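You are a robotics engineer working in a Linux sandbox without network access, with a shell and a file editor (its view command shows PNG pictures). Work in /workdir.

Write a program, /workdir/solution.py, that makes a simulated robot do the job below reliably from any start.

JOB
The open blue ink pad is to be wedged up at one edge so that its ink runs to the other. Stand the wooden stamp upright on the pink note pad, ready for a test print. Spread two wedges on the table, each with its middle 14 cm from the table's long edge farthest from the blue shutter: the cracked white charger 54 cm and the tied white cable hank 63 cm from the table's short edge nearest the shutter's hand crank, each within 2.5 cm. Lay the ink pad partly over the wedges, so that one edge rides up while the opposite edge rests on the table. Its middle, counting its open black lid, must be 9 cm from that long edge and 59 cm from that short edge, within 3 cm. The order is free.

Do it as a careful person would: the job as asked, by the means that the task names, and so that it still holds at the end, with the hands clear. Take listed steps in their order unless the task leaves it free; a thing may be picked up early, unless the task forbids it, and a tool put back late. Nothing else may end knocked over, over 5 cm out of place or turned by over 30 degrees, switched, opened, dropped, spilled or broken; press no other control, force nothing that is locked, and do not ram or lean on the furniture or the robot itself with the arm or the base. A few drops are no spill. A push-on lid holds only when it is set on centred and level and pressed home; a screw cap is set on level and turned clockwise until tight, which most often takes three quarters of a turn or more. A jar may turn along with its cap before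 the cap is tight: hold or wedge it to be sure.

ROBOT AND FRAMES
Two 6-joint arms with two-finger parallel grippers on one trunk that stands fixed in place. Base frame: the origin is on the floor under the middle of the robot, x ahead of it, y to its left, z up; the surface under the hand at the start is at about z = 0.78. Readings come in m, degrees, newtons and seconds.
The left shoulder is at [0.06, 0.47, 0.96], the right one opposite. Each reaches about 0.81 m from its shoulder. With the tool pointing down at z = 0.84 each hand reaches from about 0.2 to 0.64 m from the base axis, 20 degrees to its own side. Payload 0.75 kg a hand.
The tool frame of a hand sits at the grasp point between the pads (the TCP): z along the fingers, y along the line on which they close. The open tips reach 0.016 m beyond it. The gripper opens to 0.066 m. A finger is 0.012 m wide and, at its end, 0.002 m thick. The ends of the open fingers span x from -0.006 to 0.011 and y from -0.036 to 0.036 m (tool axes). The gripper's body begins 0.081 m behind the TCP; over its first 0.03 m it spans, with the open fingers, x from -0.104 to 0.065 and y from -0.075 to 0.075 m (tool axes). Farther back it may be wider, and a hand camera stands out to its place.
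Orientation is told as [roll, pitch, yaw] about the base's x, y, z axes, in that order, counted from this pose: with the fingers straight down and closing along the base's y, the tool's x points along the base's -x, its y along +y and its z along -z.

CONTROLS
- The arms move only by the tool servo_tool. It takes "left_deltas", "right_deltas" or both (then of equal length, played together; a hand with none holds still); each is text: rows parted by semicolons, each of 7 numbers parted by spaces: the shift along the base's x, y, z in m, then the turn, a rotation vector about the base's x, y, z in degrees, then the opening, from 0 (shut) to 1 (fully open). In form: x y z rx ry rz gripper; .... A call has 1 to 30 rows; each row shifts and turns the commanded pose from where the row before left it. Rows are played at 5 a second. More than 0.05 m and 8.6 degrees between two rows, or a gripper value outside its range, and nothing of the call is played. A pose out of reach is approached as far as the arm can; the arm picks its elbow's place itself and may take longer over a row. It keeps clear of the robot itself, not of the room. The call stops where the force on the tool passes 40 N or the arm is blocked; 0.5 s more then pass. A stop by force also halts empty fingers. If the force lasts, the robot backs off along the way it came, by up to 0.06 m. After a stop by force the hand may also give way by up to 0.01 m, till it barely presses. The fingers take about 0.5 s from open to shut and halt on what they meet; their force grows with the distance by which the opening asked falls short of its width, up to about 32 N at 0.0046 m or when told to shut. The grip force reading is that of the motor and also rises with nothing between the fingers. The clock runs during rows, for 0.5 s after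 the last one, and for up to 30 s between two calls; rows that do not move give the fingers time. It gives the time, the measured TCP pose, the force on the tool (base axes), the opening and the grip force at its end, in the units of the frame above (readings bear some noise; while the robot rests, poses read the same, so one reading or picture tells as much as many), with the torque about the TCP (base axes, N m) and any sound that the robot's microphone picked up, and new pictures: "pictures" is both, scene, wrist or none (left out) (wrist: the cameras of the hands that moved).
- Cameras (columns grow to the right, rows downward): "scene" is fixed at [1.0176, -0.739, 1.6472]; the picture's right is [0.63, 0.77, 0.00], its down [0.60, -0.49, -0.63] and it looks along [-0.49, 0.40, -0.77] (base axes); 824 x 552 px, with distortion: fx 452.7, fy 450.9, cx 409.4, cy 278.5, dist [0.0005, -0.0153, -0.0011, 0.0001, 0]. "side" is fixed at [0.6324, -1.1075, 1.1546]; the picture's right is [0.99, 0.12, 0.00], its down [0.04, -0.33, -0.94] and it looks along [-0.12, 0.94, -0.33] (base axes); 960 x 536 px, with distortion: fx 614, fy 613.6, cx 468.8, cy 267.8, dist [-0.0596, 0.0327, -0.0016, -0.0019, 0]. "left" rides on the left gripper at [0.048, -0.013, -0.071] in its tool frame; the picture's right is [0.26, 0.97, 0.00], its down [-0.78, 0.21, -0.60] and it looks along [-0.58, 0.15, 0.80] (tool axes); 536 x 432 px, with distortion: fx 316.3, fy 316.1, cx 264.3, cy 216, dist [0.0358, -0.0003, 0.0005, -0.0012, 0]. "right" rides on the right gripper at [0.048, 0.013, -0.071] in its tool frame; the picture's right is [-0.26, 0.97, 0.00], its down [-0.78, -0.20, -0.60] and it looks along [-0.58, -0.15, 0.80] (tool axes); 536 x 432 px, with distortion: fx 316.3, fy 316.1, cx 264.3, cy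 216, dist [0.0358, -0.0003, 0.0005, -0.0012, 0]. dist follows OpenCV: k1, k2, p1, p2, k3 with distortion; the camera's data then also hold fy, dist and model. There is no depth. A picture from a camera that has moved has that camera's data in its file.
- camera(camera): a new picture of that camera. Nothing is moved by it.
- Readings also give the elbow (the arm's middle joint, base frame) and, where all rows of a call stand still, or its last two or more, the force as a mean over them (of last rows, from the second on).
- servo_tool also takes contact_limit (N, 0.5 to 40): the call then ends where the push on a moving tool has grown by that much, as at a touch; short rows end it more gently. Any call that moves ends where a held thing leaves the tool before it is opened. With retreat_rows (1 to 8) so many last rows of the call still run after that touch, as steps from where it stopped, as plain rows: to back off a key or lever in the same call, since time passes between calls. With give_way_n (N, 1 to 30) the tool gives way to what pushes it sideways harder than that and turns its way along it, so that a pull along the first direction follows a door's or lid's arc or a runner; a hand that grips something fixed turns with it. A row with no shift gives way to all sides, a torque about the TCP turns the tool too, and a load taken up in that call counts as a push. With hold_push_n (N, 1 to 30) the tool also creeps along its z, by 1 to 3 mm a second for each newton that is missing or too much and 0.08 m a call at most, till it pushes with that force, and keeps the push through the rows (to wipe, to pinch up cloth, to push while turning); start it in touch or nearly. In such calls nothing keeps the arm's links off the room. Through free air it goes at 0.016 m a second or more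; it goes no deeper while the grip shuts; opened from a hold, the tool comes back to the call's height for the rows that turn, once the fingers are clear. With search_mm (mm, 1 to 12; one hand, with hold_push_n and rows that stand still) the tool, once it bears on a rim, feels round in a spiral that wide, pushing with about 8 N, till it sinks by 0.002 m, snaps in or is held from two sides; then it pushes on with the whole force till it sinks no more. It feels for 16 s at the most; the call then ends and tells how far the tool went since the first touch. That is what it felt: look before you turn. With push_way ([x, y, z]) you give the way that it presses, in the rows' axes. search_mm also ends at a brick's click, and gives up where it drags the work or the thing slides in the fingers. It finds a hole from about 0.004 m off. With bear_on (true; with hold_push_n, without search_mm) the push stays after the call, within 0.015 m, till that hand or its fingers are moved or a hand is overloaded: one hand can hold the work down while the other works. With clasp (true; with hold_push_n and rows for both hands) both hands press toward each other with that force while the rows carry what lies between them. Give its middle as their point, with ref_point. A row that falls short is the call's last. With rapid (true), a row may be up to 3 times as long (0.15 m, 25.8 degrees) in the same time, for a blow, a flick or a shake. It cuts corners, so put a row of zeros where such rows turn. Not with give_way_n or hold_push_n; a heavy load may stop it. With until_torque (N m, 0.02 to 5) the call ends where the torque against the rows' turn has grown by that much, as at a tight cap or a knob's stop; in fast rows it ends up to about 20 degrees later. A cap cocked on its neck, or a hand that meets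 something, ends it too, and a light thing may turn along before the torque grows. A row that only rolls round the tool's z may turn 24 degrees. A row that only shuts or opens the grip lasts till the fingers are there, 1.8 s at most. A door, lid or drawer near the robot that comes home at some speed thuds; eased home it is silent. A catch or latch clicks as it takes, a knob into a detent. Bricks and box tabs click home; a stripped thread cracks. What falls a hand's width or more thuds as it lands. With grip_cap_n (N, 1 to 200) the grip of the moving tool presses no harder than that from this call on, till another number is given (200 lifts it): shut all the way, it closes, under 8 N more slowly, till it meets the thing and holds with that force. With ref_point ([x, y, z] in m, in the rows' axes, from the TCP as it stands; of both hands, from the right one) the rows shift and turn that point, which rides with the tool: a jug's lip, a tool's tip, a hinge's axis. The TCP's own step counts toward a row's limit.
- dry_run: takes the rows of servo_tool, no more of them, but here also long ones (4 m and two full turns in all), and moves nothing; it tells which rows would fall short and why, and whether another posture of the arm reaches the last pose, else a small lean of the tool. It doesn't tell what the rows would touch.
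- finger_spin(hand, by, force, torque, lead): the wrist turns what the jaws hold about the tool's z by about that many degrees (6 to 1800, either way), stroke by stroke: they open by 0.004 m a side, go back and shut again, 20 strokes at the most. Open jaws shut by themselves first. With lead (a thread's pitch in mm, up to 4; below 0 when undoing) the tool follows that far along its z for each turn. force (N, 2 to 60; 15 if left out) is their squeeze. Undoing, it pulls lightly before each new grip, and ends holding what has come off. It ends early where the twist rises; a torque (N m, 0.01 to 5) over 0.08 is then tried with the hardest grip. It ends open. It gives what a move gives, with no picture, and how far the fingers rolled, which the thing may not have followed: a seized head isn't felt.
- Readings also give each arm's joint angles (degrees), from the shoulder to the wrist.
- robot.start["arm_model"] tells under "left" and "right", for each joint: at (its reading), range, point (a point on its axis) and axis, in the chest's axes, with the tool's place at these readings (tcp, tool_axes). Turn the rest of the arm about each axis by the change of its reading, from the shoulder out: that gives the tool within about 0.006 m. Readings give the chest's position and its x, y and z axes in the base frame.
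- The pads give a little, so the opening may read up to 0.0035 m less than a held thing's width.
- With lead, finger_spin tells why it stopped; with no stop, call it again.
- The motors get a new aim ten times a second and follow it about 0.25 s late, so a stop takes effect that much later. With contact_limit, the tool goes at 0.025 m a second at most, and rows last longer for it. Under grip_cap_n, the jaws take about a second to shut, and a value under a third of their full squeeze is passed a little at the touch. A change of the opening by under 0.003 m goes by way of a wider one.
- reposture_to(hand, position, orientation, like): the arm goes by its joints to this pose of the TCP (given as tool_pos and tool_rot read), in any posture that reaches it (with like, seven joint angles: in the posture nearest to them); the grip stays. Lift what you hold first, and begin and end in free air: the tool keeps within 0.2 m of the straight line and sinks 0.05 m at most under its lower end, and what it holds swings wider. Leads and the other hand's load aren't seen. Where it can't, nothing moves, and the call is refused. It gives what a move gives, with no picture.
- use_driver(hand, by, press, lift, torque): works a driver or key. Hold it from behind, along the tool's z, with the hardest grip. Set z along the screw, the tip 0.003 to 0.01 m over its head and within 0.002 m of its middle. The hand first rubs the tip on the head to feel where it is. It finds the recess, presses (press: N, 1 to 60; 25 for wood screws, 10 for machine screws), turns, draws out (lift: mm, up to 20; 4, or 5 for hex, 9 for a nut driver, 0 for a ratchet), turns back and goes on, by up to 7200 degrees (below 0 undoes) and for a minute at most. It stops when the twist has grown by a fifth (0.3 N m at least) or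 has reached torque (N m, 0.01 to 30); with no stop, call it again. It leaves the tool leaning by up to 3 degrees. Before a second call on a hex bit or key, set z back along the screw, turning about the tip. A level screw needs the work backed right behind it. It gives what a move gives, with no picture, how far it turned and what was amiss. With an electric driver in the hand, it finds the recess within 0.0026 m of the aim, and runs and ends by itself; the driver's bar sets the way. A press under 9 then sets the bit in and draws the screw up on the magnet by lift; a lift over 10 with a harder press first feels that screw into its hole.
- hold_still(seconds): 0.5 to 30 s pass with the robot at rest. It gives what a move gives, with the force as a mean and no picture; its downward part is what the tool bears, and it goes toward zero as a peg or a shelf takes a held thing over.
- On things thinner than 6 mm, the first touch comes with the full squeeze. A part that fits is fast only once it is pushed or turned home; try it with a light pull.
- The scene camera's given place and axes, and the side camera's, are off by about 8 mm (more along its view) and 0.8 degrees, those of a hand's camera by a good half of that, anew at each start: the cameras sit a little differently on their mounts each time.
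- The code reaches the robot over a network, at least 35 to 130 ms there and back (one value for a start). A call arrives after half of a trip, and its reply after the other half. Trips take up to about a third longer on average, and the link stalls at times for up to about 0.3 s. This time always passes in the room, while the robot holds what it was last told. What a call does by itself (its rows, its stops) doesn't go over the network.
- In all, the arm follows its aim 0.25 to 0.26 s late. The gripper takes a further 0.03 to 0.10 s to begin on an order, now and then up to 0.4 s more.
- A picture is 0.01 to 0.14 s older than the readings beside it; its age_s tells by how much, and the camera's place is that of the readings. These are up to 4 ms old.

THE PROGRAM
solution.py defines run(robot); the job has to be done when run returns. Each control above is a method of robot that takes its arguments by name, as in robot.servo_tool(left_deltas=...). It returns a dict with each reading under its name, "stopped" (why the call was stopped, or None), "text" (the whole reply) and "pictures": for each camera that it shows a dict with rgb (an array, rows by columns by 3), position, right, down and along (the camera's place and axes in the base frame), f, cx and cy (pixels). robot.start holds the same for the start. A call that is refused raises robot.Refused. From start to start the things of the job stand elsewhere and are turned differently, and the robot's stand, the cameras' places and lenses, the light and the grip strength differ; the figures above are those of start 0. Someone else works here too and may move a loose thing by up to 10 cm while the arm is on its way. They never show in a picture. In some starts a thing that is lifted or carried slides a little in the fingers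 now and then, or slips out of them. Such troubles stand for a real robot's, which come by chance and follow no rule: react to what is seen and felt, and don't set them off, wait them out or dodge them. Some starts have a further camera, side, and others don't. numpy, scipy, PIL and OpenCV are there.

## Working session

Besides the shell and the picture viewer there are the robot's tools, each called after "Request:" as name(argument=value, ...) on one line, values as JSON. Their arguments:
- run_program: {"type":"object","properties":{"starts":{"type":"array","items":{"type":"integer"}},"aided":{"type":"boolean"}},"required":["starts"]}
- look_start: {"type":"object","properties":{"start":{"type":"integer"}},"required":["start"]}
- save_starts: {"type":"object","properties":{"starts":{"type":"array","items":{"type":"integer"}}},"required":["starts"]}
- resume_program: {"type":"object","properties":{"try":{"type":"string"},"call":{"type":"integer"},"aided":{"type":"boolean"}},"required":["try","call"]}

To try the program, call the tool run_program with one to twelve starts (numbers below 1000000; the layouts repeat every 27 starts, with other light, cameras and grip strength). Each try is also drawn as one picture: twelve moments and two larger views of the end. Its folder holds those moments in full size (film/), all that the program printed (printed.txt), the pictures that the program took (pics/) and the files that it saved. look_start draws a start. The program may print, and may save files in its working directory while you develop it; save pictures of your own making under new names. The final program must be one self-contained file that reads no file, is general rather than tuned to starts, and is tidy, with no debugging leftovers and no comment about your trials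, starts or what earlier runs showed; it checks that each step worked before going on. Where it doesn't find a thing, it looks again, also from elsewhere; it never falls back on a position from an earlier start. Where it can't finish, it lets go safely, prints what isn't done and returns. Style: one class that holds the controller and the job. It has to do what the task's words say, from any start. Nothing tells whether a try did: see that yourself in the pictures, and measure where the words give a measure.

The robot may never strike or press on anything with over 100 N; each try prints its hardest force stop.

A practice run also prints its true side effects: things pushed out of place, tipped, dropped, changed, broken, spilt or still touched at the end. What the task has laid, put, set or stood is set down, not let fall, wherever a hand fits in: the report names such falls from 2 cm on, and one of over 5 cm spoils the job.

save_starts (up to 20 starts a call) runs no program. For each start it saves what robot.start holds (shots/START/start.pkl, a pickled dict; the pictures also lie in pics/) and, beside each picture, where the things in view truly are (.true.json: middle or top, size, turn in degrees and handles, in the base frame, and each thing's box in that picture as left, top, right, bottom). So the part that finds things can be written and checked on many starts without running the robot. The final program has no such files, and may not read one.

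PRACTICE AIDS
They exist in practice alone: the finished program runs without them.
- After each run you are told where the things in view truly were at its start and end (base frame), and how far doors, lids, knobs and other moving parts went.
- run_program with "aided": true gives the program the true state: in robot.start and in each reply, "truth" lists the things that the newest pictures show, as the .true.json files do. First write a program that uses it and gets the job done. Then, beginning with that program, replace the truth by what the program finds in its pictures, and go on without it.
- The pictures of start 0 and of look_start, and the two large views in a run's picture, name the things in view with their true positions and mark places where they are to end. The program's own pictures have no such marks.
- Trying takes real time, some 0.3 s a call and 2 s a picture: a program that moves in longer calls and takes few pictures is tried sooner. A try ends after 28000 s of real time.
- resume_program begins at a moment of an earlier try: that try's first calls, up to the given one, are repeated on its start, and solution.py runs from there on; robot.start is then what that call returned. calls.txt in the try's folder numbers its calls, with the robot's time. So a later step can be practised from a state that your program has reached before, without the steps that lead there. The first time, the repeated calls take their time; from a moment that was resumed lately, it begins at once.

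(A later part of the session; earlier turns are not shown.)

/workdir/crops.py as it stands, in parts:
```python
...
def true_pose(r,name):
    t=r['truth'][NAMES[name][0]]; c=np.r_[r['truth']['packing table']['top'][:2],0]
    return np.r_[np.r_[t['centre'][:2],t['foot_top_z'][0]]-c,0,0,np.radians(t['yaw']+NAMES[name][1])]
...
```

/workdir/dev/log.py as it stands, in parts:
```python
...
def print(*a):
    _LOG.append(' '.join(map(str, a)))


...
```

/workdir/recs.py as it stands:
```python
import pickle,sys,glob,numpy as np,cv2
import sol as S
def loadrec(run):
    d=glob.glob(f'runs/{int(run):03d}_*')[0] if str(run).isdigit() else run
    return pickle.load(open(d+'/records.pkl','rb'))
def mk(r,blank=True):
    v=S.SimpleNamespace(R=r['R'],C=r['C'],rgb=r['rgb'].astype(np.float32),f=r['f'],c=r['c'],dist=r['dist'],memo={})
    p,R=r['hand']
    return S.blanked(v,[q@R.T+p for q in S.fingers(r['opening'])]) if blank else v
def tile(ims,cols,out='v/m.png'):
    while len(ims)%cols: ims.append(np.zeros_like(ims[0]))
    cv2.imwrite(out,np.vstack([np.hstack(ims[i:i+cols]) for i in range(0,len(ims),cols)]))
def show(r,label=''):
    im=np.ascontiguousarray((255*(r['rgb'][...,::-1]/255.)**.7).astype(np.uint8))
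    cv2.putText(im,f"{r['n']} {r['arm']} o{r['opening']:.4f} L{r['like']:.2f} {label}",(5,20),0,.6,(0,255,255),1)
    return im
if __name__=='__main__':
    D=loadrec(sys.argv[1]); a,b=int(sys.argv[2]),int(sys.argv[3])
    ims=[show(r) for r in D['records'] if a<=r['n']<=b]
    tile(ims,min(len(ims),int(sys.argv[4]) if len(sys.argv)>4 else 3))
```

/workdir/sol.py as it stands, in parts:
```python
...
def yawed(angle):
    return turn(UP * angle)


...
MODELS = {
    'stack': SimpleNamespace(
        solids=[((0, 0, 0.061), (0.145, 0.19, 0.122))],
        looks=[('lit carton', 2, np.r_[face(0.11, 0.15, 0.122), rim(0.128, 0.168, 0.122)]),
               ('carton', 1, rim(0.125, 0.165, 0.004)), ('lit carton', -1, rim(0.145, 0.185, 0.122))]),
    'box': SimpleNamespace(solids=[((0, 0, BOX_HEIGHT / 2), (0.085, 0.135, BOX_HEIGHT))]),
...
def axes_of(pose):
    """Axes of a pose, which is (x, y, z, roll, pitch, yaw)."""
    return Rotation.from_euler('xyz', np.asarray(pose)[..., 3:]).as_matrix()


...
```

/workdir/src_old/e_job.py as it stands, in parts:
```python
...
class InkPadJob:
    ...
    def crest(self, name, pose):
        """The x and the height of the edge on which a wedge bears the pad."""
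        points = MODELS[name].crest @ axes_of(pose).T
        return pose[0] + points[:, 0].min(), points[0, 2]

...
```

Request:
run_program(starts=[0,3,6,9,11,12,13,14], aided=true)

```text
start 0: the program ran to its end; ended at 254 s after 105 calls; force stops 0; side effects: none; picture: runs/016_start0/film.png
truly, at the start (base frame, m): rubber stamp middle [0.501, -0.245, 0.819], turned 73.0 degrees; sticky notes middle [0.296, -0.375, 0.785], turned -120.0 degrees; cracked wall charger middle [0.346, -0.077, 0.793], turned 57.0 degrees; packing table top [0.58, 0.05, 0.78], turned -90.0 degrees; tied cable hank middle [0.462, -0.016, 0.788], turned -90.0 degrees; ink pad middle [0.319, 0.25, 0.849], turned 0.0 degrees; flap of the unsealed speaker box middle [0.319, 0.185, 0.812], turned to 0.0 degrees (shut 0.0, open 70.0); unsealed speaker box middle [0.319, 0.25, 0.811], turned 0.0 degrees; curled stray label middle [0.538, 0.079, 0.78], turned 115.0 degrees; curled stray label end middle [0.544, 0.081, 0.784], turned to -64.0 degrees (shut 0.0, open 90.0); seal label middle [0.607, -0.232, 0.899], turned 94.0 degrees; label sheet middle [0.606, 0.125, 0.78], turned -83.0 degrees; seal end of the sealed speaker box marked f middle [0.611, -0.232, 0.903], turned to 90.0 degrees (shut 0.0, open 90.0); flap of the sealed speaker box marked f middle [0.608, -0.231, 0.874], turned to -0.0 degrees (shut 0.0, open 70.0); second strip of backing paper middle [0.638, 0.129, 0.78], turned to -4.0 degrees (shut 0.0, open 100.0); seal end of the loosely sealed speaker box middle [0.607, -0.321, 0.907], turned to 22.0 degrees (shut 0.0, open 90.0)
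truly, at the end (base frame, m): rubber stamp middle [0.298, -0.375, 0.829], turned 60.0 degrees; sticky notes middle [0.296, -0.375, 0.785], turned -120.0 degrees; cracked wall charger middle [0.347, 0.12, 0.793], turned -172.0 degrees; packing table top [0.58, 0.05, 0.78], turned -90.0 degrees; tied cable hank middle [0.337, 0.036, 0.788], turned -82.0 degrees; ink pad middle [0.289, 0.07, 0.803], turned 9.0 degrees; unsealed speaker box middle [0.319, 0.25, 0.811], turned 0.0 degrees; flap of the unsealed speaker box middle [0.319, 0.185, 0.812], turned to 0.0 degrees (shut 0.0, open 70.0); seal end of the loosely sealed speaker box middle [0.607, -0.321, 0.907], turned to 22.0 degrees (shut 0.0, open 90.0); seal label middle [0.605, -0.321, 0.899], turned 95.0 degrees; flap of the loosely sealed speaker box middle [0.607, -0.322, 0.874], turned to -0.0 degrees (shut 0.0, open 70.0); seal label middle [0.607, -0.232, 0.899], turned 94.0 degrees; seal end of the sealed speaker box marked f middle [0.611, -0.232, 0.903], turned to 90.0 degrees (shut 0.0, open 90.0); flap of the sealed speaker box marked f middle [0.608, -0.231, 0.874], turned to -0.0 degrees (shut 0.0, open 70.0); seal label middle [0.607, -0.318, 0.837], turned 96.0 degrees; seal label middle [0.607, -0.229, 0.837], turned 97.0 degrees
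truly, parts that move: flap of the unsealed speaker box turns from 0 (shut) to 70 (open) degrees: 0 at the start, 0 to 0 on the way, 0 at the end; curled stray label end turns from 0 (shut) to 90 (open) degrees: -64 at the start, -64 to -64 on the way, -64 at the end; seal end of the sealed speaker box marked f turns from 0 (shut) to 90 (open) degrees: 90 at the start, 90 to 90 on the way, 90 at the end; flap of the sealed speaker box marked f turns from 0 (shut) to 70 (open) degrees: -0 at the start, -0 to -0 on the way, -0 at the end; second strip of backing paper turns from 0 (shut) to 100 (open) degrees: -4 at the start, -4 to -4 on the way, -4 at the end; seal end of the loosely sealed speaker box turns from 0 (shut) to 90 (open) degrees: 22 at the start, 22 to 22 on the way, 22 at the end; flap of the loosely sealed speaker box turns from 0 (shut) to 70 (open) degrees: -0 at the start, -0 to -0 on the way, -0 at the end; flap of the sealed speaker box marked d turns from 0 (shut) to 70 (open) degrees: 0 at the start, 0 to 0 on the way, 0 at the end
The job is done.
cpu 72 s, robot 254 s, calls 104
SCORE charger 7,0 z13 t0 y-262 | hank -3,6 z8 t0 y8 | stamp 2,0 z49 t0 y60 | pad -1,-0 z23 t16 y9

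start 3: the program ran to its end; ended at 286 s after 115 calls; force stops 0; side effects: none; picture: runs/016_start3/film.png
truly, at the start (base frame, m): rubber stamp middle [0.355, -0.043, 0.819], turned -77.0 degrees; sticky notes middle [0.277, -0.016, 0.785], turned 84.0 degrees; cracked wall charger middle [0.582, 0.033, 0.793], turned -82.0 degrees; packing table top [0.58, 0.1, 0.78], turned -90.0 degrees; tied cable hank middle [0.529, 0.218, 0.788], turned -90.0 degrees; ink pad middle [0.4, 0.425, 0.849], turned 0.0 degrees; flap of the unsealed speaker box middle [0.4, 0.36, 0.812], turned to 0.0 degrees (shut 0.0, open 70.0); unsealed speaker box middle [0.4, 0.425, 0.811], turned 0.0 degrees; curled stray label middle [0.538, 0.128, 0.78], turned 115.0 degrees; seal label middle [0.607, -0.182, 0.899], turned 94.0 degrees; seal end of the sealed speaker box marked f middle [0.611, -0.182, 0.903], turned to 90.0 degrees (shut 0.0, open 90.0); label sheet middle [0.606, 0.175, 0.78], turned -83.0 degrees; end of the label in the first column of the first  middle [0.642, 0.242, 0.781], turned to -0.0 degrees (shut 0.0, open 90.0); flap of the sealed speaker box marked f middle [0.608, -0.181, 0.874], turned to -0.0 degrees (shut 0.0, open 70.0); end of the label in the second column of the first middle [0.644, 0.228, 0.781], turned to -0.0 degrees (shut 0.0, open 90.0); label in the first column of the first row middle [0.651, 0.243, 0.781], turned -83.0 degrees
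truly, at the end (base frame, m): rubber stamp middle [0.28, -0.014, 0.829], turned -96.0 degrees; sticky notes middle [0.277, -0.016, 0.785], turned 84.0 degrees; cracked wall charger middle [0.345, 0.173, 0.793], turned 5.0 degrees; packing table top [0.58, 0.1, 0.78], turned -90.0 degrees; tied cable hank middle [0.333, 0.079, 0.788], turned -85.0 degrees; ink pad middle [0.287, 0.121, 0.803], turned 7.0 degrees; unsealed speaker box middle [0.4, 0.425, 0.811], turned 0.0 degrees; seal end of the loosely sealed speaker box middle [0.607, -0.271, 0.907], turned to 22.0 degrees (shut 0.0, open 90.0); seal label middle [0.605, -0.271, 0.899], turned 95.0 degrees; flap of the loosely sealed speaker box middle [0.607, -0.272, 0.874], turned to -0.0 degrees (shut 0.0, open 70.0); seal label middle [0.607, -0.182, 0.899], turned 94.0 degrees; seal end of the sealed speaker box marked f middle [0.611, -0.182, 0.903], turned to 90.0 degrees (shut 0.0, open 90.0); seal label middle [0.607, -0.269, 0.837], turned 96.0 degrees; flap of the sealed speaker box marked f middle [0.608, -0.181, 0.874], turned to -0.0 degrees (shut 0.0, open 70.0)
truly, parts that move: flap of the unsealed speaker box turns from 0 (shut) to 70 (open) degrees: 0 at the start, 0 to 0 on the way, -0 at the end; seal end of the sealed speaker box marked f turns from 0 (shut) to 90 (open) degrees: 90 at the start, 90 to 90 on the way, 90 at the end; end of the label in the first column of the first  turns from 0 (shut) to 90 (open) degrees: -0 at the start, -0 to -0 on the way, -0 at the end; flap of the sealed speaker box marked f turns from 0 (shut) to 70 (open) degrees: -0 at the start, -0 to -0 on the way, -0 at the end; end of the label in the second column of the first turns from 0 (shut) to 90 (open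) degrees: -0 at the start, -0 to -0 on the way, -0 at the end; seal end of the loosely sealed speaker box turns from 0 (shut) to 90 (open) degrees: 22 at the start, 22 to 22 on the way, 22 at the end; flap of the sealed speaker box marked d turns from 0 (shut) to 70 (open) degrees: 0 at the start, 0 to 0 on the way, 0 at the end; flap of the loosely sealed speaker box turns from 0 (shut) to 70 (open) degrees: -0 at the start, -0 to -0 on the way, -0 at the end
Looking again, because the fingers missed the hank.
The job is done.
cpu 80 s, robot 283 s, calls 114
SCORE charger 5,3 z13 t0 y-85 | hank -7,-1 z8 t0 y5 | stamp 3,2 z49 t0 y-96 | pad -3,1 z23 t15 y7

start 6: the program ran to its end; ended at 286 s after 107 calls; force stops 0; side effects: none; picture: runs/016_start6/film.png
truly, at the start (base frame, m): rubber stamp middle [0.546, -0.221, 0.819], turned -10.0 degrees; sticky notes middle [0.342, -0.412, 0.785], turned -31.0 degrees; cracked wall charger middle [0.409, -0.303, 0.793], turned -113.0 degrees; packing table top [0.68, 0.0, 0.78], turned -90.0 degrees; tied cable hank middle [0.465, -0.107, 0.788], turned -90.0 degrees; ink pad middle [0.443, 0.2, 0.849], turned 0.0 degrees; flap of the unsealed speaker box middle [0.443, 0.135, 0.812], turned to 0.0 degrees (shut 0.0, open 70.0); unsealed speaker box middle [0.443, 0.2, 0.811], turned 0.0 degrees; curled stray label middle [0.638, 0.028, 0.78], turned 115.0 degrees; curled stray label end middle [0.644, 0.031, 0.784], turned to -64.0 degrees (shut 0.0, open 90.0); seal label middle [0.707, -0.282, 0.899], turned 94.0 degrees; seal end of the sealed speaker box marked f middle [0.711, -0.282, 0.903], turned to 90.0 degrees (shut 0.0, open 90.0); flap of the sealed speaker box marked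 f middle [0.708, -0.281, 0.874], turned to -0.0 degrees (shut 0.0, open 70.0); seal end of the loosely sealed speaker box middle [0.707, -0.371, 0.907], turned to 22.0 degrees (shut 0.0, open 90.0); seal label middle [0.705, -0.371, 0.899], turned 95.0 degrees; label sheet middle [0.706, 0.075, 0.78], turned -83.0 degrees
truly, at the end (base frame, m): rubber stamp middle [0.341, -0.413, 0.829], turned -32.0 degrees; sticky notes middle [0.342, -0.412, 0.785], turned -31.0 degrees; cracked wall charger middle [0.447, 0.073, 0.793], turned -168.0 degrees; packing table top [0.68, 0.0, 0.78], turned -90.0 degrees; tied cable hank middle [0.434, -0.018, 0.788], turned -82.0 degrees; ink pad middle [0.385, 0.019, 0.802], turned 8.0 degrees; unsealed speaker box middle [0.443, 0.2, 0.811], turned 0.0 degrees; pocket speaker middle [0.443, 0.206, 0.805], turned 0.0 degrees; flap of the unsealed speaker box middle [0.443, 0.135, 0.812], turned to 0.0 degrees (shut 0.0, open 70.0)
truly, parts that move: flap of the unsealed speaker box turns from 0 (shut) to 70 (open) degrees: 0 at the start, 0 to 0 on the way, 0 at the end; curled stray label end turns from 0 (shut) to 90 (open) degrees: -64 at the start, -64 to -64 on the way, -64 at the end; seal end of the sealed speaker box marked f turns from 0 (shut) to 90 (open) degrees: 90 at the start, 90 to 90 on the way, 90 at the end; flap of the sealed speaker box marked f turns from 0 (shut) to 70 (open) degrees: -0 at the start, -0 to -0 on the way, -0 at the end; seal end of the loosely sealed speaker box turns from 0 (shut) to 90 (open) degrees: 22 at the start, 22 to 22 on the way, 22 at the end; flap of the loosely sealed speaker box turns from 0 (shut) to 70 (open) degrees: -0 at the start, -0 to -0 on the way, -0 at the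 end; flap of the sealed speaker box marked d turns from 0 (shut) to 70 (open) degrees: 0 at the start, 0 to 0 on the way, 0 at the end; second strip of backing paper turns from 0 (shut) to 100 (open) degrees: -4 at the start, -4 to -4 on the way, -4 at the end
Looking again, because the hank has moved.
The job is done.
cpu 86 s, robot 283 s, calls 106
SCORE charger 7,3 z13 t0 y-258 | hank -6,2 z8 t0 y8 | stamp -1,-1 z49 t0 y-32 | pad -5,-1 z22 t14 y8

start 9: the program ran to its end; ended at 280 s after 111 calls; force stops 0; side effects: none; picture: runs/016_start9/film.png
truly, at the start (base frame, m): rubber stamp middle [0.491, -0.326, 0.819], turned 130.0 degrees; sticky notes middle [0.37, -0.252, 0.785], turned 21.0 degrees; cracked wall charger middle [0.526, -0.106, 0.793], turned -98.0 degrees; packing table top [0.68, 0.05, 0.78], turned -90.0 degrees; tied cable hank middle [0.584, 0.004, 0.788], turned -90.0 degrees; ink pad middle [0.449, 0.25, 0.849], turned 0.0 degrees; flap of the unsealed speaker box middle [0.449, 0.185, 0.812], turned to 0.0 degrees (shut 0.0, open 70.0); unsealed speaker box middle [0.449, 0.25, 0.811], turned 0.0 degrees; curled stray label middle [0.638, 0.079, 0.78], turned 115.0 degrees; curled stray label end middle [0.644, 0.081, 0.784], turned to -64.0 degrees (shut 0.0, open 90.0); seal label middle [0.707, -0.232, 0.899], turned 94.0 degrees; seal end of the sealed speaker box marked f middle [0.711, -0.232, 0.903], turned to 90.0 degrees (shut 0.0, open 90.0); flap of the sealed speaker box marked f middle [0.708, -0.231, 0.874], turned to -0.0 degrees (shut 0.0, open 70.0); seal end of the loosely sealed speaker box middle [0.707, -0.321, 0.907], turned to 22.0 degrees (shut 0.0, open 90.0); seal label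 middle [0.705, -0.321, 0.899], turned 95.0 degrees; seal label middle [0.707, -0.229, 0.837], turned 97.0 degrees
truly, at the end (base frame, m): rubber stamp middle [0.371, -0.253, 0.829], turned 112.0 degrees; sticky notes middle [0.37, -0.252, 0.785], turned 21.0 degrees; cracked wall charger middle [0.451, 0.127, 0.793], turned -16.0 degrees; packing table top [0.68, 0.05, 0.78], turned -90.0 degrees; tied cable hank middle [0.438, 0.027, 0.788], turned -87.0 degrees; ink pad middle [0.39, 0.072, 0.803], turned 8.0 degrees; unsealed speaker box middle [0.449, 0.25, 0.811], turned 0.0 degrees; pocket speaker middle [0.449, 0.256, 0.805], turned 0.0 degrees; flap of the unsealed speaker box middle [0.449, 0.185, 0.812], turned to 0.0 degrees (shut 0.0, open 70.0)
truly, parts that move: flap of the unsealed speaker box turns from 0 (shut) to 70 (open) degrees: 0 at the start, 0 to 0 on the way, 0 at the end; curled stray label end turns from 0 (shut) to 90 (open) degrees: -64 at the start, -64 to -64 on the way, -64 at the end; seal end of the sealed speaker box marked f turns from 0 (shut) to 90 (open) degrees: 90 at the start, 90 to 90 on the way, 90 at the end; flap of the sealed speaker box marked f turns from 0 (shut) to 70 (open) degrees: -0 at the start, -0 to -0 on the way, -0 at the end; seal end of the loosely sealed speaker box turns from 0 (shut) to 90 (open) degrees: 22 at the start, 22 to 22 on the way, 22 at the end; flap of the sealed speaker box marked d turns from 0 (shut) to 70 (open) degrees: 0 at the start, 0 to 0 on the way, 0 at the end; flap of the loosely sealed speaker box turns from 0 (shut) to 70 (open) degrees: -0 at the start, -0 to -0 on the way, -0 at the end; second strip of backing paper turns from 0 (shut) to 100 (open) degrees: -4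 at the start, -4 to -4 on the way, -4 at the end
Looking again, because the charger has moved.
The job is done.
cpu 82 s, robot 276 s, calls 110
SCORE charger 11,7 z13 t0 y-106 | hank -2,-3 z8 t0 y3 | stamp 1,-1 z49 t0 y112 | pad 0,2 z23 t14 y8

start 11: the program ran to its end; ended at 241 s after 100 calls; force stops 0; side effects: none; picture: runs/016_start11/film.png
truly, at the start (base frame, m): rubber stamp middle [0.439, -0.114, 0.819], turned 139.0 degrees; sticky notes middle [0.3, -0.24, 0.785], turned -28.0 degrees; cracked wall charger middle [0.531, 0.013, 0.793], turned 127.0 degrees; packing table top [0.63, 0.05, 0.78], turned -90.0 degrees; tied cable hank middle [0.351, -0.024, 0.788], turned -90.0 degrees; ink pad middle [0.45, 0.292, 0.849], turned 0.0 degrees; flap of the unsealed speaker box middle [0.45, 0.227, 0.812], turned to 0.0 degrees (shut 0.0, open 70.0); unsealed speaker box middle [0.45, 0.292, 0.811], turned 0.0 degrees; seal label middle [0.657, -0.232, 0.899], turned 94.0 degrees; seal end of the sealed speaker box marked f middle [0.661, -0.232, 0.903], turned to 90.0 degrees (shut 0.0, open 90.0); flap of the sealed speaker box marked f middle [0.658, -0.231, 0.874], turned to -0.0 degrees (shut 0.0, open 70.0); curled stray label middle [0.588, 0.078, 0.78], turned 115.0 degrees; curled stray label end middle [0.594, 0.081, 0.784], turned to -64.0 degrees (shut 0.0, open 90.0); seal label middle [0.657, -0.229, 0.837], turned 97.0 degrees; seal end of the loosely sealed speaker box middle [0.657, -0.321, 0.907], turned to 22.0 degrees (shut 0.0, open 90.0); seal label middle [0.655, -0.321, 0.899], turned 95.0 degrees
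truly, at the end (base frame, m): rubber stamp middle [0.3, -0.241, 0.829], turned 152.0 degrees; sticky notes middle [0.3, -0.24, 0.785], turned -28.0 degrees; cracked wall charger middle [0.396, 0.124, 0.793], turned -175.0 degrees; packing table top [0.63, 0.05, 0.78], turned -90.0 degrees; tied cable hank middle [0.386, 0.031, 0.788], turned -84.0 degrees; ink pad middle [0.339, 0.072, 0.803], turned 11.0 degrees; unsealed speaker box middle [0.45, 0.292, 0.811], turned 0.0 degrees; flap of the unsealed speaker box middle [0.45, 0.227, 0.812], turned to 0.0 degrees (shut 0.0, open 70.0); seal end of the loosely sealed speaker box middle [0.657, -0.321, 0.907], turned to 22.0 degrees (shut 0.0, open 90.0); seal label middle [0.655, -0.321, 0.899], turned 95.0 degrees
truly, parts that move: flap of the unsealed speaker box turns from 0 (shut) to 70 (open) degrees: 0 at the start, 0 to 0 on the way, 0 at the end; seal end of the sealed speaker box marked f turns from 0 (shut) to 90 (open) degrees: 90 at the start, 90 to 90 on the way, 90 at the end; flap of the sealed speaker box marked f turns from 0 (shut) to 70 (open) degrees: -0 at the start, -0 to -0 on the way, -0 at the end; curled stray label end turns from 0 (shut) to 90 (open) degrees: -64 at the start, -64 to -64 on the way, -64 at the end; seal end of the loosely sealed speaker box turns from 0 (shut) to 90 (open) degrees: 22 at the start, 22 to 22 on the way, 22 at the end; flap of the sealed speaker box marked d turns from 0 (shut) to 70 (open) degrees: 0 at the start, 0 to 0 on the way, 0 at the end; second strip of backing paper turns from 0 (shut) to 100 (open) degrees: -4 at the start, -4 to -4 on the way, -4 at the end; end of the label in the tenth column of the first  turns from 0 (shut) to 90 (open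) degrees: -0 at the start, -0 to -0 on the way, -0 at the end
The job is done.
cpu 70 s, robot 237 s, calls 99
SCORE charger 6,4 z13 t0 y-265 | hank -4,1 z8 t0 y6 | stamp 0,-1 z49 t0 y152 | pad -1,2 z23 t16 y11

start 12: the program ran to its end; ended at 243 s after 100 calls; force stops 0; side effects: none; picture: runs/016_start12/film.png
truly, at the start (base frame, m): rubber stamp middle [0.518, -0.332, 0.819], turned -27.0 degrees; sticky notes middle [0.364, -0.378, 0.785], turned 121.0 degrees; cracked wall charger middle [0.401, -0.144, 0.793], turned -118.0 degrees; packing table top [0.63, 0.05, 0.78], turned -90.0 degrees; tied cable hank middle [0.539, -0.122, 0.788], turned -90.0 degrees; ink pad middle [0.373, 0.235, 0.849], turned 0.0 degrees; flap of the unsealed speaker box middle [0.371, 0.185, 0.812], turned to 0.0 degrees (shut 0.0, open 70.0); unsealed speaker box middle [0.371, 0.25, 0.811], turned 0.0 degrees; seal label middle [0.657, -0.232, 0.899], turned 94.0 degrees; seal end of the sealed speaker box marked f middle [0.661, -0.232, 0.903], turned to 90.0 degrees (shut 0.0, open 90.0); flap of the sealed speaker box marked f middle [0.658, -0.231, 0.874], turned to -0.0 degrees (shut 0.0, open 70.0); seal end of the loosely sealed speaker box middle [0.657, -0.321, 0.907], turned to 22.0 degrees (shut 0.0, open 90.0); seal label middle [0.655, -0.321, 0.899], turned 95.0 degrees; curled stray label middle [0.588, 0.078, 0.78], turned 115.0 degrees; curled stray label end middle [0.594, 0.081, 0.784], turned to -64.0 degrees (shut 0.0, open 90.0); seal label middle [0.657, -0.229, 0.837], turned 97.0 degrees
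truly, at the end (base frame, m): rubber stamp middle [0.366, -0.376, 0.829], turned -59.0 degrees; sticky notes middle [0.364, -0.378, 0.785], turned 121.0 degrees; cracked wall charger middle [0.394, 0.126, 0.793], turned 4.0 degrees; packing table top [0.63, 0.05, 0.78], turned -90.0 degrees; tied cable hank middle [0.385, 0.034, 0.788], turned -83.0 degrees; ink pad middle [0.338, 0.072, 0.803], turned 10.0 degrees; unsealed speaker box middle [0.371, 0.25, 0.811], turned 0.0 degrees; pocket speaker middle [0.372, 0.256, 0.805], turned 0.0 degrees; flap of the unsealed speaker box middle [0.371, 0.184, 0.812], turned to 0.0 degrees (shut 0.0, open 70.0); seal end of the loosely sealed speaker box middle [0.657, -0.321, 0.907], turned to 22.0 degrees (shut 0.0, open 90.0); seal label middle [0.655, -0.321, 0.899], turned 95.0 degrees
truly, parts that move: flap of the unsealed speaker box turns from 0 (shut) to 70 (open) degrees: 0 at the start, 0 to 0 on the way, 0 at the end; seal end of the sealed speaker box marked f turns from 0 (shut) to 90 (open) degrees: 90 at the start, 90 to 90 on the way, 90 at the end; flap of the sealed speaker box marked f turns from 0 (shut) to 70 (open) degrees: -0 at the start, -0 to -0 on the way, -0 at the end; seal end of the loosely sealed speaker box turns from 0 (shut) to 90 (open) degrees: 22 at the start, 22 to 22 on the way, 22 at the end; curled stray label end turns from 0 (shut) to 90 (open) degrees: -64 at the start, -64 to -64 on the way, -64 at the end; flap of the loosely sealed speaker box turns from 0 (shut) to 70 (open) degrees: -0 at the start, -0 to -0 on the way, -0 at the end; flap of the sealed speaker box marked d turns from 0 (shut) to 70 (open) degrees: 0 at the start, 0 to 0 on the way, 0 at the end; second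 strip of backing paper turns from 0 (shut) to 100 (open) degrees: -4 at the start, -4 to -4 on the way, -4 at the end
The job is done.
cpu 68 s, robot 239 s, calls 99
SCORE charger 4,6 z13 t0 y-86 | hank -5,4 z8 t0 y7 | stamp 2,2 z49 t0 y-59 | pad -2,2 z23 t15 y10

start 13: the program ran to its end; ended at 247 s after 101 calls; force stops 0; side effects: none; picture: runs/016_start13/film.png
truly, at the start (base frame, m): rubber stamp middle [0.599, -0.317, 0.819], turned 96.0 degrees; sticky notes middle [0.373, -0.25, 0.785], turned 151.0 degrees; cracked wall charger middle [0.508, -0.09, 0.793], turned 113.0 degrees; packing table top [0.63, 0.0, 0.78], turned -90.0 degrees; tied cable hank middle [0.61, -0.037, 0.788], turned -90.0 degrees; ink pad middle [0.45, 0.243, 0.849], turned 0.0 degrees; seal label middle [0.657, -0.282, 0.899], turned 94.0 degrees; seal end of the sealed speaker box marked f middle [0.661, -0.282, 0.903], turned to 90.0 degrees (shut 0.0, open 90.0); flap of the unsealed speaker box middle [0.45, 0.178, 0.812], turned to 0.0 degrees (shut 0.0, open 70.0); flap of the sealed speaker box marked f middle [0.658, -0.281, 0.874], turned to -0.0 degrees (shut 0.0, open 70.0); seal end of the loosely sealed speaker box middle [0.657, -0.371, 0.907], turned to 22.0 degrees (shut 0.0, open 90.0); seal label middle [0.655, -0.371, 0.899], turned 95.0 degrees; seal label middle [0.657, -0.279, 0.837], turned 97.0 degrees; flap of the loosely sealed speaker box middle [0.657, -0.372, 0.874], turned to -0.0 degrees (shut 0.0, open 70.0); unsealed speaker box middle [0.45, 0.243, 0.811], turned 0.0 degrees; flap of the sealed speaker box marked d middle [0.659, -0.28, 0.812], turned to 0.0 degrees (shut 0.0, open 70.0)
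truly, at the end (base frame, m): rubber stamp middle [0.374, -0.25, 0.829], turned 152.0 degrees; sticky notes middle [0.373, -0.25, 0.785], turned 151.0 degrees; cracked wall charger middle [0.398, 0.076, 0.793], turned -175.0 degrees; packing table top [0.63, 0.0, 0.78], turned -90.0 degrees; tied cable hank middle [0.382, -0.019, 0.788], turned -85.0 degrees; ink pad middle [0.34, 0.02, 0.803], turned 5.0 degrees; unsealed speaker box middle [0.45, 0.243, 0.811], turned 0.0 degrees; flap of the unsealed speaker box middle [0.45, 0.178, 0.812], turned to 0.0 degrees (shut 0.0, open 70.0); seal end of the loosely sealed speaker box middle [0.657, -0.371, 0.907], turned to 22.0 degrees (shut 0.0, open 90.0); seal label middle [0.657, -0.282, 0.899], turned 94.0 degrees
truly, parts that move: seal end of the sealed speaker box marked f turns from 0 (shut) to 90 (open) degrees: 90 at the start, 90 to 90 on the way, 90 at the end; flap of the unsealed speaker box turns from 0 (shut) to 70 (open) degrees: 0 at the start, 0 to 0 on the way, 0 at the end; flap of the sealed speaker box marked f turns from 0 (shut) to 70 (open) degrees: -0 at the start, -0 to -0 on the way, -0 at the end; seal end of the loosely sealed speaker box turns from 0 (shut) to 90 (open) degrees: 22 at the start, 22 to 22 on the way, 22 at the end; flap of the loosely sealed speaker box turns from 0 (shut) to 70 (open) degrees: -0 at the start, -0 to -0 on the way, -0 at the end; flap of the sealed speaker box marked d turns from 0 (shut) to 70 (open) degrees: 0 at the start, 0 to 0 on the way, 0 at the end; curled stray label end turns from 0 (shut) to 90 (open) degrees: -64 at the start, -64 to -64 on the way, -64 at the end; second strip of backing paper turns from 0 (shut) to 100 (open) degrees: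 -4 at the start, -4 to -4 on the way, -4 at the end
The job is done.
cpu 68 s, robot 243 s, calls 100
SCORE charger 8,6 z13 t0 y-265 | hank -8,1 z8 t0 y5 | stamp 1,0 z49 t0 y152 | pad 0,-0 z23 t16 y5

start 14: the program ran to its end; ended at 241 s after 102 calls; force stops 0; side effects: none; picture: runs/016_start14/film.png
truly, at the start (base frame, m): rubber stamp middle [0.492, -0.348, 0.819], turned 8.0 degrees; sticky notes middle [0.35, -0.3, 0.785], turned 167.0 degrees; cracked wall charger middle [0.473, -0.168, 0.793], turned 6.0 degrees; packing table top [0.58, 0.05, 0.78], turned -90.0 degrees; tied cable hank middle [0.369, -0.102, 0.788], turned -90.0 degrees; ink pad middle [0.439, 0.25, 0.849], turned 0.0 degrees; flap of the unsealed speaker box middle [0.439, 0.185, 0.812], turned to 0.0 degrees (shut 0.0, open 70.0); unsealed speaker box middle [0.439, 0.25, 0.811], turned 0.0 degrees; curled stray label middle [0.538, 0.078, 0.78], turned 115.0 degrees; curled stray label end middle [0.544, 0.081, 0.784], turned to -64.0 degrees (shut 0.0, open 90.0); seal label middle [0.607, -0.232, 0.899], turned 94.0 degrees; seal end of the sealed speaker box marked f middle [0.611, -0.232, 0.903], turned to 90.0 degrees (shut 0.0, open 90.0); flap of the sealed speaker box marked f middle [0.608, -0.231, 0.874], turned to -0.0 degrees (shut 0.0, open 70.0); label sheet middle [0.606, 0.125, 0.78], turned -83.0 degrees; seal end of the loosely sealed speaker box middle [0.607, -0.321, 0.907], turned to 22.0 degrees (shut 0.0, open 90.0); seal label middle [0.605, -0.321, 0.899], turned 95.0 degrees
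truly, at the end (base frame, m): rubber stamp middle [0.348, -0.302, 0.829], turned -18.0 degrees; sticky notes middle [0.35, -0.3, 0.785], turned 167.0 degrees; cracked wall charger middle [0.344, 0.123, 0.793], turned 5.0 degrees; packing table top [0.58, 0.05, 0.78], turned -90.0 degrees; tied cable hank middle [0.334, 0.032, 0.788], turned -85.0 degrees; ink pad middle [0.287, 0.07, 0.803], turned 9.0 degrees; unsealed speaker box middle [0.439, 0.25, 0.811], turned 0.0 degrees; flap of the unsealed speaker box middle [0.439, 0.185, 0.812], turned to 0.0 degrees (shut 0.0, open 70.0); seal end of the loosely sealed speaker box middle [0.607, -0.321, 0.907], turned to 22.0 degrees (shut 0.0, open 90.0); seal label middle [0.605, -0.321, 0.899], turned 95.0 degrees; flap of the loosely sealed speaker box middle [0.607, -0.322, 0.874], turned to -0.0 degrees (shut 0.0, open 70.0); seal label middle [0.607, -0.232, 0.899], turned 94.0 degrees; seal end of the sealed speaker box marked f middle [0.611, -0.232, 0.903], turned to 90.0 degrees (shut 0.0, open 90.0); flap of the sealed speaker box marked f middle [0.608, -0.231, 0.874], turned to -0.0 degrees (shut 0.0, open 70.0); seal label middle [0.607, -0.319, 0.837], turned 96.0 degrees; seal label middle [0.607, -0.229, 0.837], turned 97.0 degrees
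truly, parts that move: flap of the unsealed speaker box turns from 0 (shut) to 70 (open) degrees: 0 at the start, 0 to 0 on the way, 0 at the end; curled stray label end turns from 0 (shut) to 90 (open) degrees: -64 at the start, -64 to -64 on the way, -64 at the end; seal end of the sealed speaker box marked f turns from 0 (shut) to 90 (open) degrees: 90 at the start, 90 to 90 on the way, 90 at the end; flap of the sealed speaker box marked f turns from 0 (shut) to 70 (open) degrees: -0 at the start, -0 to -0 on the way, -0 at the end; seal end of the loosely sealed speaker box turns from 0 (shut) to 90 (open) degrees: 22 at the start, 22 to 22 on the way, 22 at the end; flap of the loosely sealed speaker box turns from 0 (shut) to 70 (open) degrees: -0 at the start, -0 to -0 on the way, -0 at the end; flap of the sealed speaker box marked d turns from 0 (shut) to 70 (open) degrees: 0 at the start, 0 to 0 on the way, 0 at the end; second strip of backing paper turns from 0 (shut) to 100 (open) degrees: -4 at the start, -4 to -4 on the way, -4 at the end
The job is done.
cpu 68 s, robot 237 s, calls 101
SCORE charger 4,3 z13 t0 y-85 | hank -6,2 z8 t0 y5 | stamp -2,-2 z49 t0 y-18 | pad -3,-0 z23 t15 y9
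```

```bash
cd /workdir && cat > rest.py <<'EOF'
import recs, glob, sys, numpy as np
from scipy.optimize import fsolve
for run in sorted(glob.glob(f'runs/{sys.argv[1]}_*')):
    D=recs.loadrec(run); t=D['records'][-1]['truth']['ink pad']
    lo,hi=t['foot_top_z']; 
    print(run, t['foot_top_z'], t['centre'][2], t['tilt'], t.get('size'), {k:v for k,v in t.items() if k not in('foot_top_z','centre','tilt','size','name','box')})
EOF
python3 rest.py 016; ls runs/016_start6 runs/016_start6/film; cat runs/016_start6/log.txt | cut -c1-170
```

```text
runs/016_start0 [0.78, 0.825] 0.803 16 [0.11, 0.144, 0.016] {'yaw': 9.0}
runs/016_start11 [0.78, 0.826] 0.803 16 [0.11, 0.144, 0.016] {'yaw': 11.0}
runs/016_start12 [0.78, 0.826] 0.803 15 [0.11, 0.144, 0.016] {'yaw': 10.0}
runs/016_start13 [0.78, 0.826] 0.803 16 [0.11, 0.144, 0.016] {'yaw': 5.0}
runs/016_start14 [0.78, 0.826] 0.803 15 [0.11, 0.144, 0.016] {'yaw': 9.0}
runs/016_start3 [0.78, 0.826] 0.803 15 [0.11, 0.144, 0.016] {'yaw': 7.0}
runs/016_start6 [0.78, 0.824] 0.802 14 [0.11, 0.144, 0.016] {'yaw': 8.0}
runs/016_start9 [0.78, 0.826] 0.803 14 [0.11, 0.144, 0.016] {'yaw': 8.0}
runs/016_start6:
calls.txt
film
film.png
log.txt
pics
printed.txt
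records.pkl
solution.py

runs/016_start6/film:
00_0s.png
01_8s.png
02_32s.png
03_64s.png
04_82s.png
05_101s.png
06_134s.png
07_167s.png
08_188s.png
09_236s.png
10_283s.png
11_286s.png
[4 7s] survey pad -237 201 69 r0 p0 y-0 | err -0 1 -0 y-0 tilt0; notes -339 -413 5 r0 p0 y-119 | err -1 -1 -0 y-88 tilt0; stamp -137 -221 39 r0 p0 y-7 | err -3 -0 -0 y3 t
[8 26s]   spot hand charger 0.91/0.91 -273 -304 13 r-0 p0 y157 | err -2 -1 -0 y0 tilt0 loc 0.90
[8 26s] pick charger right skew 0 lean 27 roll 7 [13. 36. 93. 22. 73. 21.]
[10 33s]   spot hand charger 0.93/0.96 -272 -303 13 r-0 p0 y157 | err -1 -0 -0 y0 tilt0 loc 0.71
[14 42s]   held 0.0464
[16 48s] put charger -234 71 13 r0 p0 y96 
[19 54s]     move right [-234.   53.  801.] err [ 3.  2. 15.] [ 1.4 -0.9  0.1] q [ 49.  58.  47.  19.  53. 119.] want [ 49.  60.  46.  19.  53. 119.] F [2.9, 3.7, 5.0] o 
[20 54s]   let go from 0.0464 F [8.3, 9.0, -4.2]
[23 64s]     move right [-325.  -34.  936.] err [2. 2. 6.] [-2.3  3.3  0.6] q [55. 44. 45.  1. 97. -2.] want [56. 39. 55. -1. 88. -1.] F [18.7, 26.3, 2.2] o 0.0656
[24 65s]   spot hand charger 0.89/0.89 -235 71 13 r0 p0 y101 | err -2 -2 -0 y-1 tilt0 loc 0.93
[25 71s]     move right [-453. -332. 1020.] err [ 1.  2. 17.] [ 0.6 -1.8  0.2] q [ 40. -26. 120.  -1.  87.  12.] want [ 39. -25. 122.  -1.  85.  11.] F [7.7, 8.8, 5.7] o 
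[26 71s] survey pad -237 201 69 r0 p0 y-0 | err -0 1 -0 y-0 tilt0; stamp -137 -221 39 r0 p0 y-7 | err -3 -0 -0 y3 tilt0; hank -216 -108 8 r0 p0 y-180 | err -1 -1 -0 y-180
[30 87s]   spot hand hank 0.83/0.83 -215 -107 8 r0 p0 y-0 | err -0 -0 -0 y-0 tilt0 loc 0.93
[30 87s] pick hank right skew 0 lean 10 roll 7 [41. 44. 73.  1. 56. 37.]
[32 93s]   spot hand hank 0.47/0.56 -162 -181 8 r0 p0 y172 | err 0 -3 -0 y-178 tilt0 loc 0.84
Looking again, because the hank has moved.
[32 93s]   let go from 0.0656 F [0.5, 0.9, 4.8]
[34 101s]     move right [-453. -332. 1020.] err [ 2.  2. 15.] [ 1.7 -0.5  0. ] q [ 38. -26. 120.   0.  87.  10.] want [ 39. -25. 122.  -1.  85.  11.] F [10.2, 7.6, 3.9] 
[35 101s] survey pad -237 201 69 r0 p0 y-0 | err -0 1 -0 y-0 tilt0; stamp -137 -221 39 r0 p0 y-7 | err -3 -0 -0 y3 tilt0; hank -162 -181 8 r0 p0 y172 | err 0 -3 -0 y-178 
[39 119s]   spot hand hank 0.76/0.78 -162 -179 8 r0 p0 y-10 | err 0 -1 -0 y0 tilt0 loc 0.91
[39 119s] pick hank right skew -29 lean 10 roll 7 [33. 44. 73. -5. 57. 72.]
[41 127s]   spot hand hank 0.73/0.77 -162 -181 8 r0 p0 y-9 | err 0 -3 -0 y1 tilt0 loc 0.72
[46 137s]   held 0.0178
[48 146s] put hank -246 -21 8 r0 p0 y6 
[51 151s]   let go from 0.0173 F [5.6, 4.8, 1.8]
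[56 160s]   spot hand hank 0.82/0.82 -246 -19 8 r0 p0 y8 | err 0 -1 -0 y0 tilt0 loc 0.92
[57 167s]     move right [-453. -332. 1020.] err [ 1.  1. 16.] [ 1.  -1.6  0.2] q [ 39. -26. 120.  -1.  87.  11.] want [ 39. -25. 122.  -1.  85.  11.] F [8.6, 8.2, 4.4] o
[58 167s] survey pad -237 201 69 r0 p0 y-0 | err -0 1 -0 y-0 tilt0; stamp -137 -221 39 r0 p0 y-7 | err -2 4 -0 y1 tilt0 undone ['stamp', 'pad']
[60 176s]   spot hand notes 1.00/1.00 -338 -414 5 r0 p0 y-121 | err -0 -2 -0 y-90 tilt0 loc 0.87
[62 182s]   spot hand stamp 0.97/0.97 -136 -226 39 r0 p0 y-6 | err -1 -1 -0 y2 tilt0 loc 0.92
[62 182s] pick stamp right skew 0 lean 0 roll 0 [27. 49. 57. -1. 77. -0.]
[64 188s]   spot hand stamp 1.00/1.00 -135 -226 39 r0 p0 y-7 | err 0 -1 -0 y1 tilt0 loc 0.91
[69 198s]   held 0.0261
[70 202s]     move right [-335. -414.  864.] err [ 3.  3. 17.] [-0.2 -1.6  0.3] q [ 12.  -0. 127.  -1.  54.  10.] want [ 11.   2. 128.  -0.  52.   9.] F [13.4, 3.8, -3.0]
[71 203s]   spot hand notes 0.27/0.71 -335 -416 5 r0 p0 y-123 | err 3 -4 -0 y-92 tilt0 loc 0.86
[71 203s] put stamp -338 -414 49 r0 p0 y-31 
[74 208s]   let go from 0.0261 F [-4.0, -0.2, -2.1]
[79 216s]   spot hand stamp 0.92/0.92 -340 -415 49 r0 p0 y-31 | err -1 -2 -0 y1 tilt0 loc 0.86
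[81 220s] survey pad -237 201 69 r0 p0 y-0 | err -0 1 -0 y-0 tilt0 undone ['pad']
[83 229s]   spot hand charger 0.70/0.83 -235 72 13 r0 p0 y102 | err -2 -1 -0 y0 tilt0 loc 0.81
[83 229s]   spot hand hank 0.64/0.64 -247 -21 8 r0 p0 y8 | err -1 -3 -0 y-0 tilt0 loc 0.81
[85 236s]   spot hand pad 0.83/0.85 -238 200 69 r0 p0 y1 | err -1 0 -0 y1 tilt0 loc 0.95
[85 236s] pick pad left skew 0 lean 0 roll 0 [ 29.  37.  73.   2.  72. -60.]
[87 244s]   spot hand pad 0.46/0.78 -240 201 69 r0 p0 y0 | err -3 1 -0 y0 tilt0 loc 0.82
[93 255s]   held 0.0022
[95 259s] put pad -292 24 23 r0 p-16 y6 
[99 267s]   let go from 0.0022 F [12.9, -16.6, -1.6]
[104 276s]   spot hand pad 0.71/0.84 -294 20 23 r0 p-16 y10 | err 1 1 1 y2 tilt14 loc 0.84
[106 283s] survey  undone []
The job is done.
cpu 86 s, robot 283 s, calls 106
SCORE charger 7,3 z13 t0 y-258 | hank -6,2 z8 t0 y8 | stamp -1,-1 z49 t0 y-32 | pad -5,-1 z22 t14 y8
```

View /workdir/runs/016_start6/film.png

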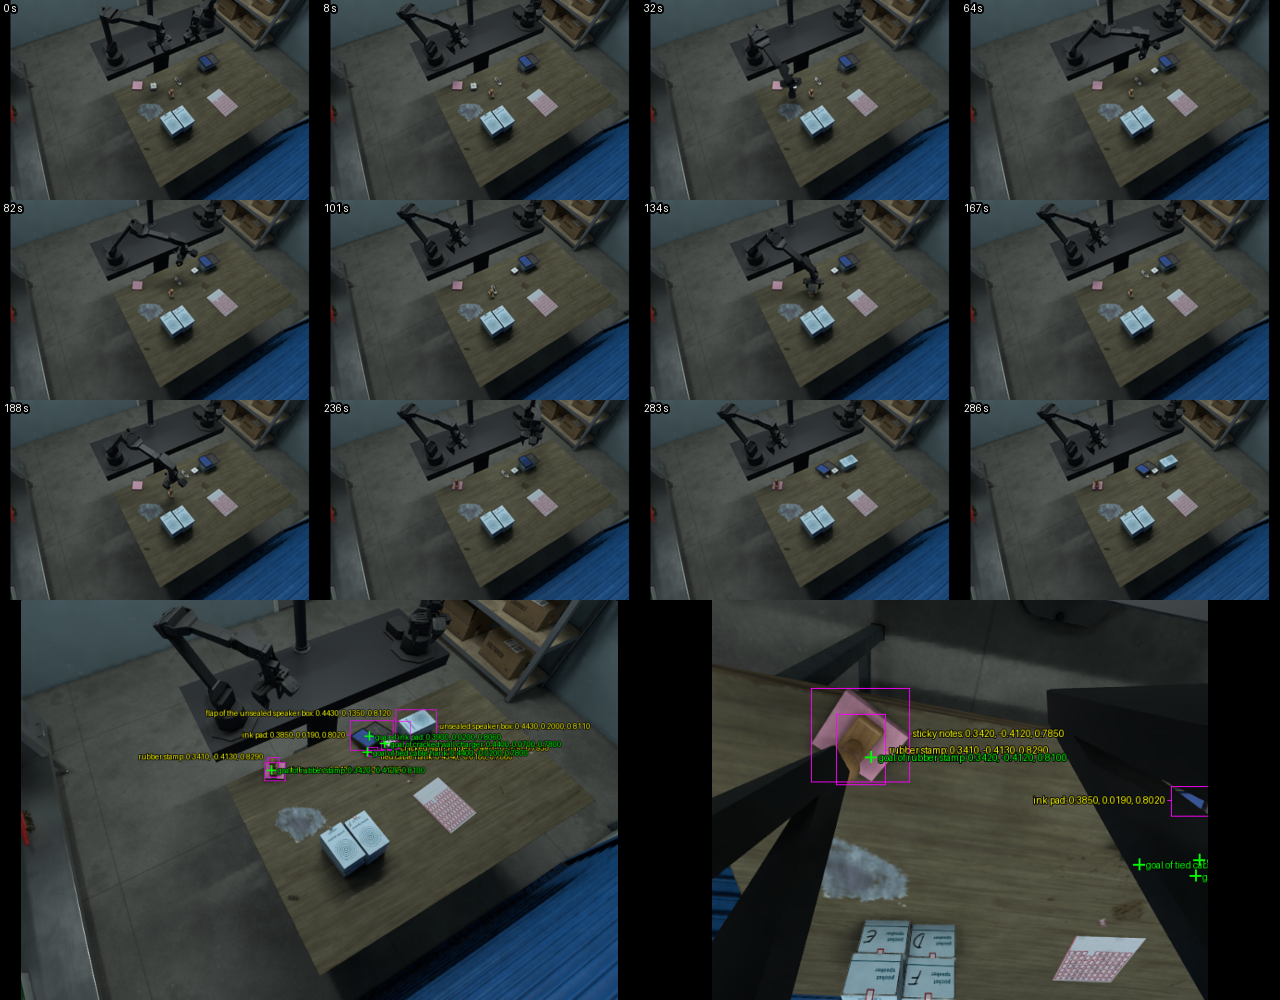

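```bash
cd /workdir && cat > rest.py <<'EOF'
import recs, glob, sys, numpy as np, sol as S
from crops import true_pose
for run in sum([sorted(glob.glob(f'runs/{a}_*')) for a in sys.argv[1:]],[]):
    D=recs.loadrec(run); r=D['records'][-1]; t=r['truth']['ink pad']
    lo,hi=t['foot_top_z']; pad=true_pose(r,'pad'); th=np.radians(t['tilt']); Y=S.yawed(pad[5])
    out=[]
    for w in ('charger','hank'):
        p=true_pose(r,w); c=(S.MODELS[w].crest@S.axes_of(p).T+p[:3]-pad[:3])@Y
        i=c[:,0].argmin(); span=c[i,0]+.055*np.cos(th)-.008*np.sin(th)
        out.append('%s span %.0f y %.0f h %.1f'%(w,1000*span,1000*c[i,1],1000*span*np.tan(th)))
    print(run[5:], 'tilt',t['tilt'],'corner %.1f'%(1000*(hi-lo-.11*np.sin(th)-.016*np.cos(th))),*out, 'hankyaw %.0f'%np.degrees(true_pose(r,'hank')[5]), 'est roll %.1f'%np.degrees(r['poses']['pad'][3]))
EOF
python3 rest.py 015 016; grep -h "spot hand pad" runs/016_*/log.txt | grep -v tilt0
```

```text
015_start1 tilt 16 corner -0.7 charger span 94 y 21 h 27.0 hank span 59 y -42 h 16.9 hankyaw 0 est roll 0.0
015_start10 tilt 12 corner 8.5 charger span 91 y 42 h 19.3 hank span 56 y -40 h 11.8 hankyaw 0 est roll 0.0
015_start5 tilt 12 corner 9.5 charger span 92 y 35 h 19.6 hank span 56 y -40 h 11.8 hankyaw 0 est roll 0.0
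015_start7 tilt 13 corner 8.7 charger span 91 y 29 h 21.1 hank span 54 y -42 h 12.5 hankyaw 1 est roll 0.0
016_start0 tilt 16 corner -0.7 charger span 92 y 10 h 26.4 hank span 49 y -40 h 14.0 hankyaw 8 est roll -6.2
016_start11 tilt 16 corner 0.3 charger span 90 y 12 h 25.9 hank span 45 y -45 h 12.9 hankyaw 6 est roll 0.0
016_start12 tilt 15 corner 2.1 charger span 91 y 33 h 24.5 hank span 47 y -43 h 12.5 hankyaw 7 est roll 0.0
016_start13 tilt 16 corner 0.3 charger span 90 y 26 h 25.9 hank span 45 y -43 h 12.9 hankyaw 5 est roll 0.0
016_start14 tilt 15 corner 2.1 charger span 92 y 32 h 24.6 hank span 48 y -42 h 12.8 hankyaw 5 est roll 0.0
016_start3 tilt 15 corner 2.1 charger span 92 y 33 h 24.5 hank span 48 y -46 h 12.8 hankyaw 5 est roll 0.0
016_start6 tilt 14 corner 1.9 charger span 97 y 56 h 24.1 hank span 51 y -43 h 12.7 hankyaw 8 est roll 0.0
016_start9 tilt 14 corner 3.9 charger span 93 y 44 h 23.3 hank span 49 y -47 h 12.2 hankyaw 3 est roll 0.0
[99 232s]   spot hand pad 0.72/0.87 -289 18 13 r-6 p-18 y9 | err 2 -2 -10 y0 tilt16 loc 0.86
[103 247s]   spot hand pad 0.74/0.88 -289 18 13 r-6 p-18 y10 | err 2 -2 -10 y1 tilt16 loc 0.85
[97 231s]   spot hand pad 0.67/0.83 -288 22 23 r0 p-16 y11 | err 3 -0 0 y-0 tilt16 loc 0.90
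[97 233s]   spot hand pad 0.68/0.83 -290 23 23 r0 p-16 y10 | err 2 1 0 y0 tilt15 loc 0.89
[98 236s]   spot hand pad 0.68/0.83 -288 20 23 r0 p-16 y6 | err 2 0 0 y1 tilt16 loc 0.90
[99 230s]   spot hand pad 0.66/0.83 -290 22 23 r0 p-16 y10 | err 3 2 0 y1 tilt15 loc 0.88
[112 276s]   spot hand pad 0.64/0.80 -290 22 23 r0 p-16 y8 | err 3 1 0 y1 tilt15 loc 0.92
[104 276s]   spot hand pad 0.71/0.84 -294 20 23 r0 p-16 y10 | err 1 1 1 y2 tilt14 loc 0.84
[108 269s]   spot hand pad 0.67/0.82 -289 23 23 r0 p-16 y9 | err 1 1 0 y1 tilt14 loc 0.88
```

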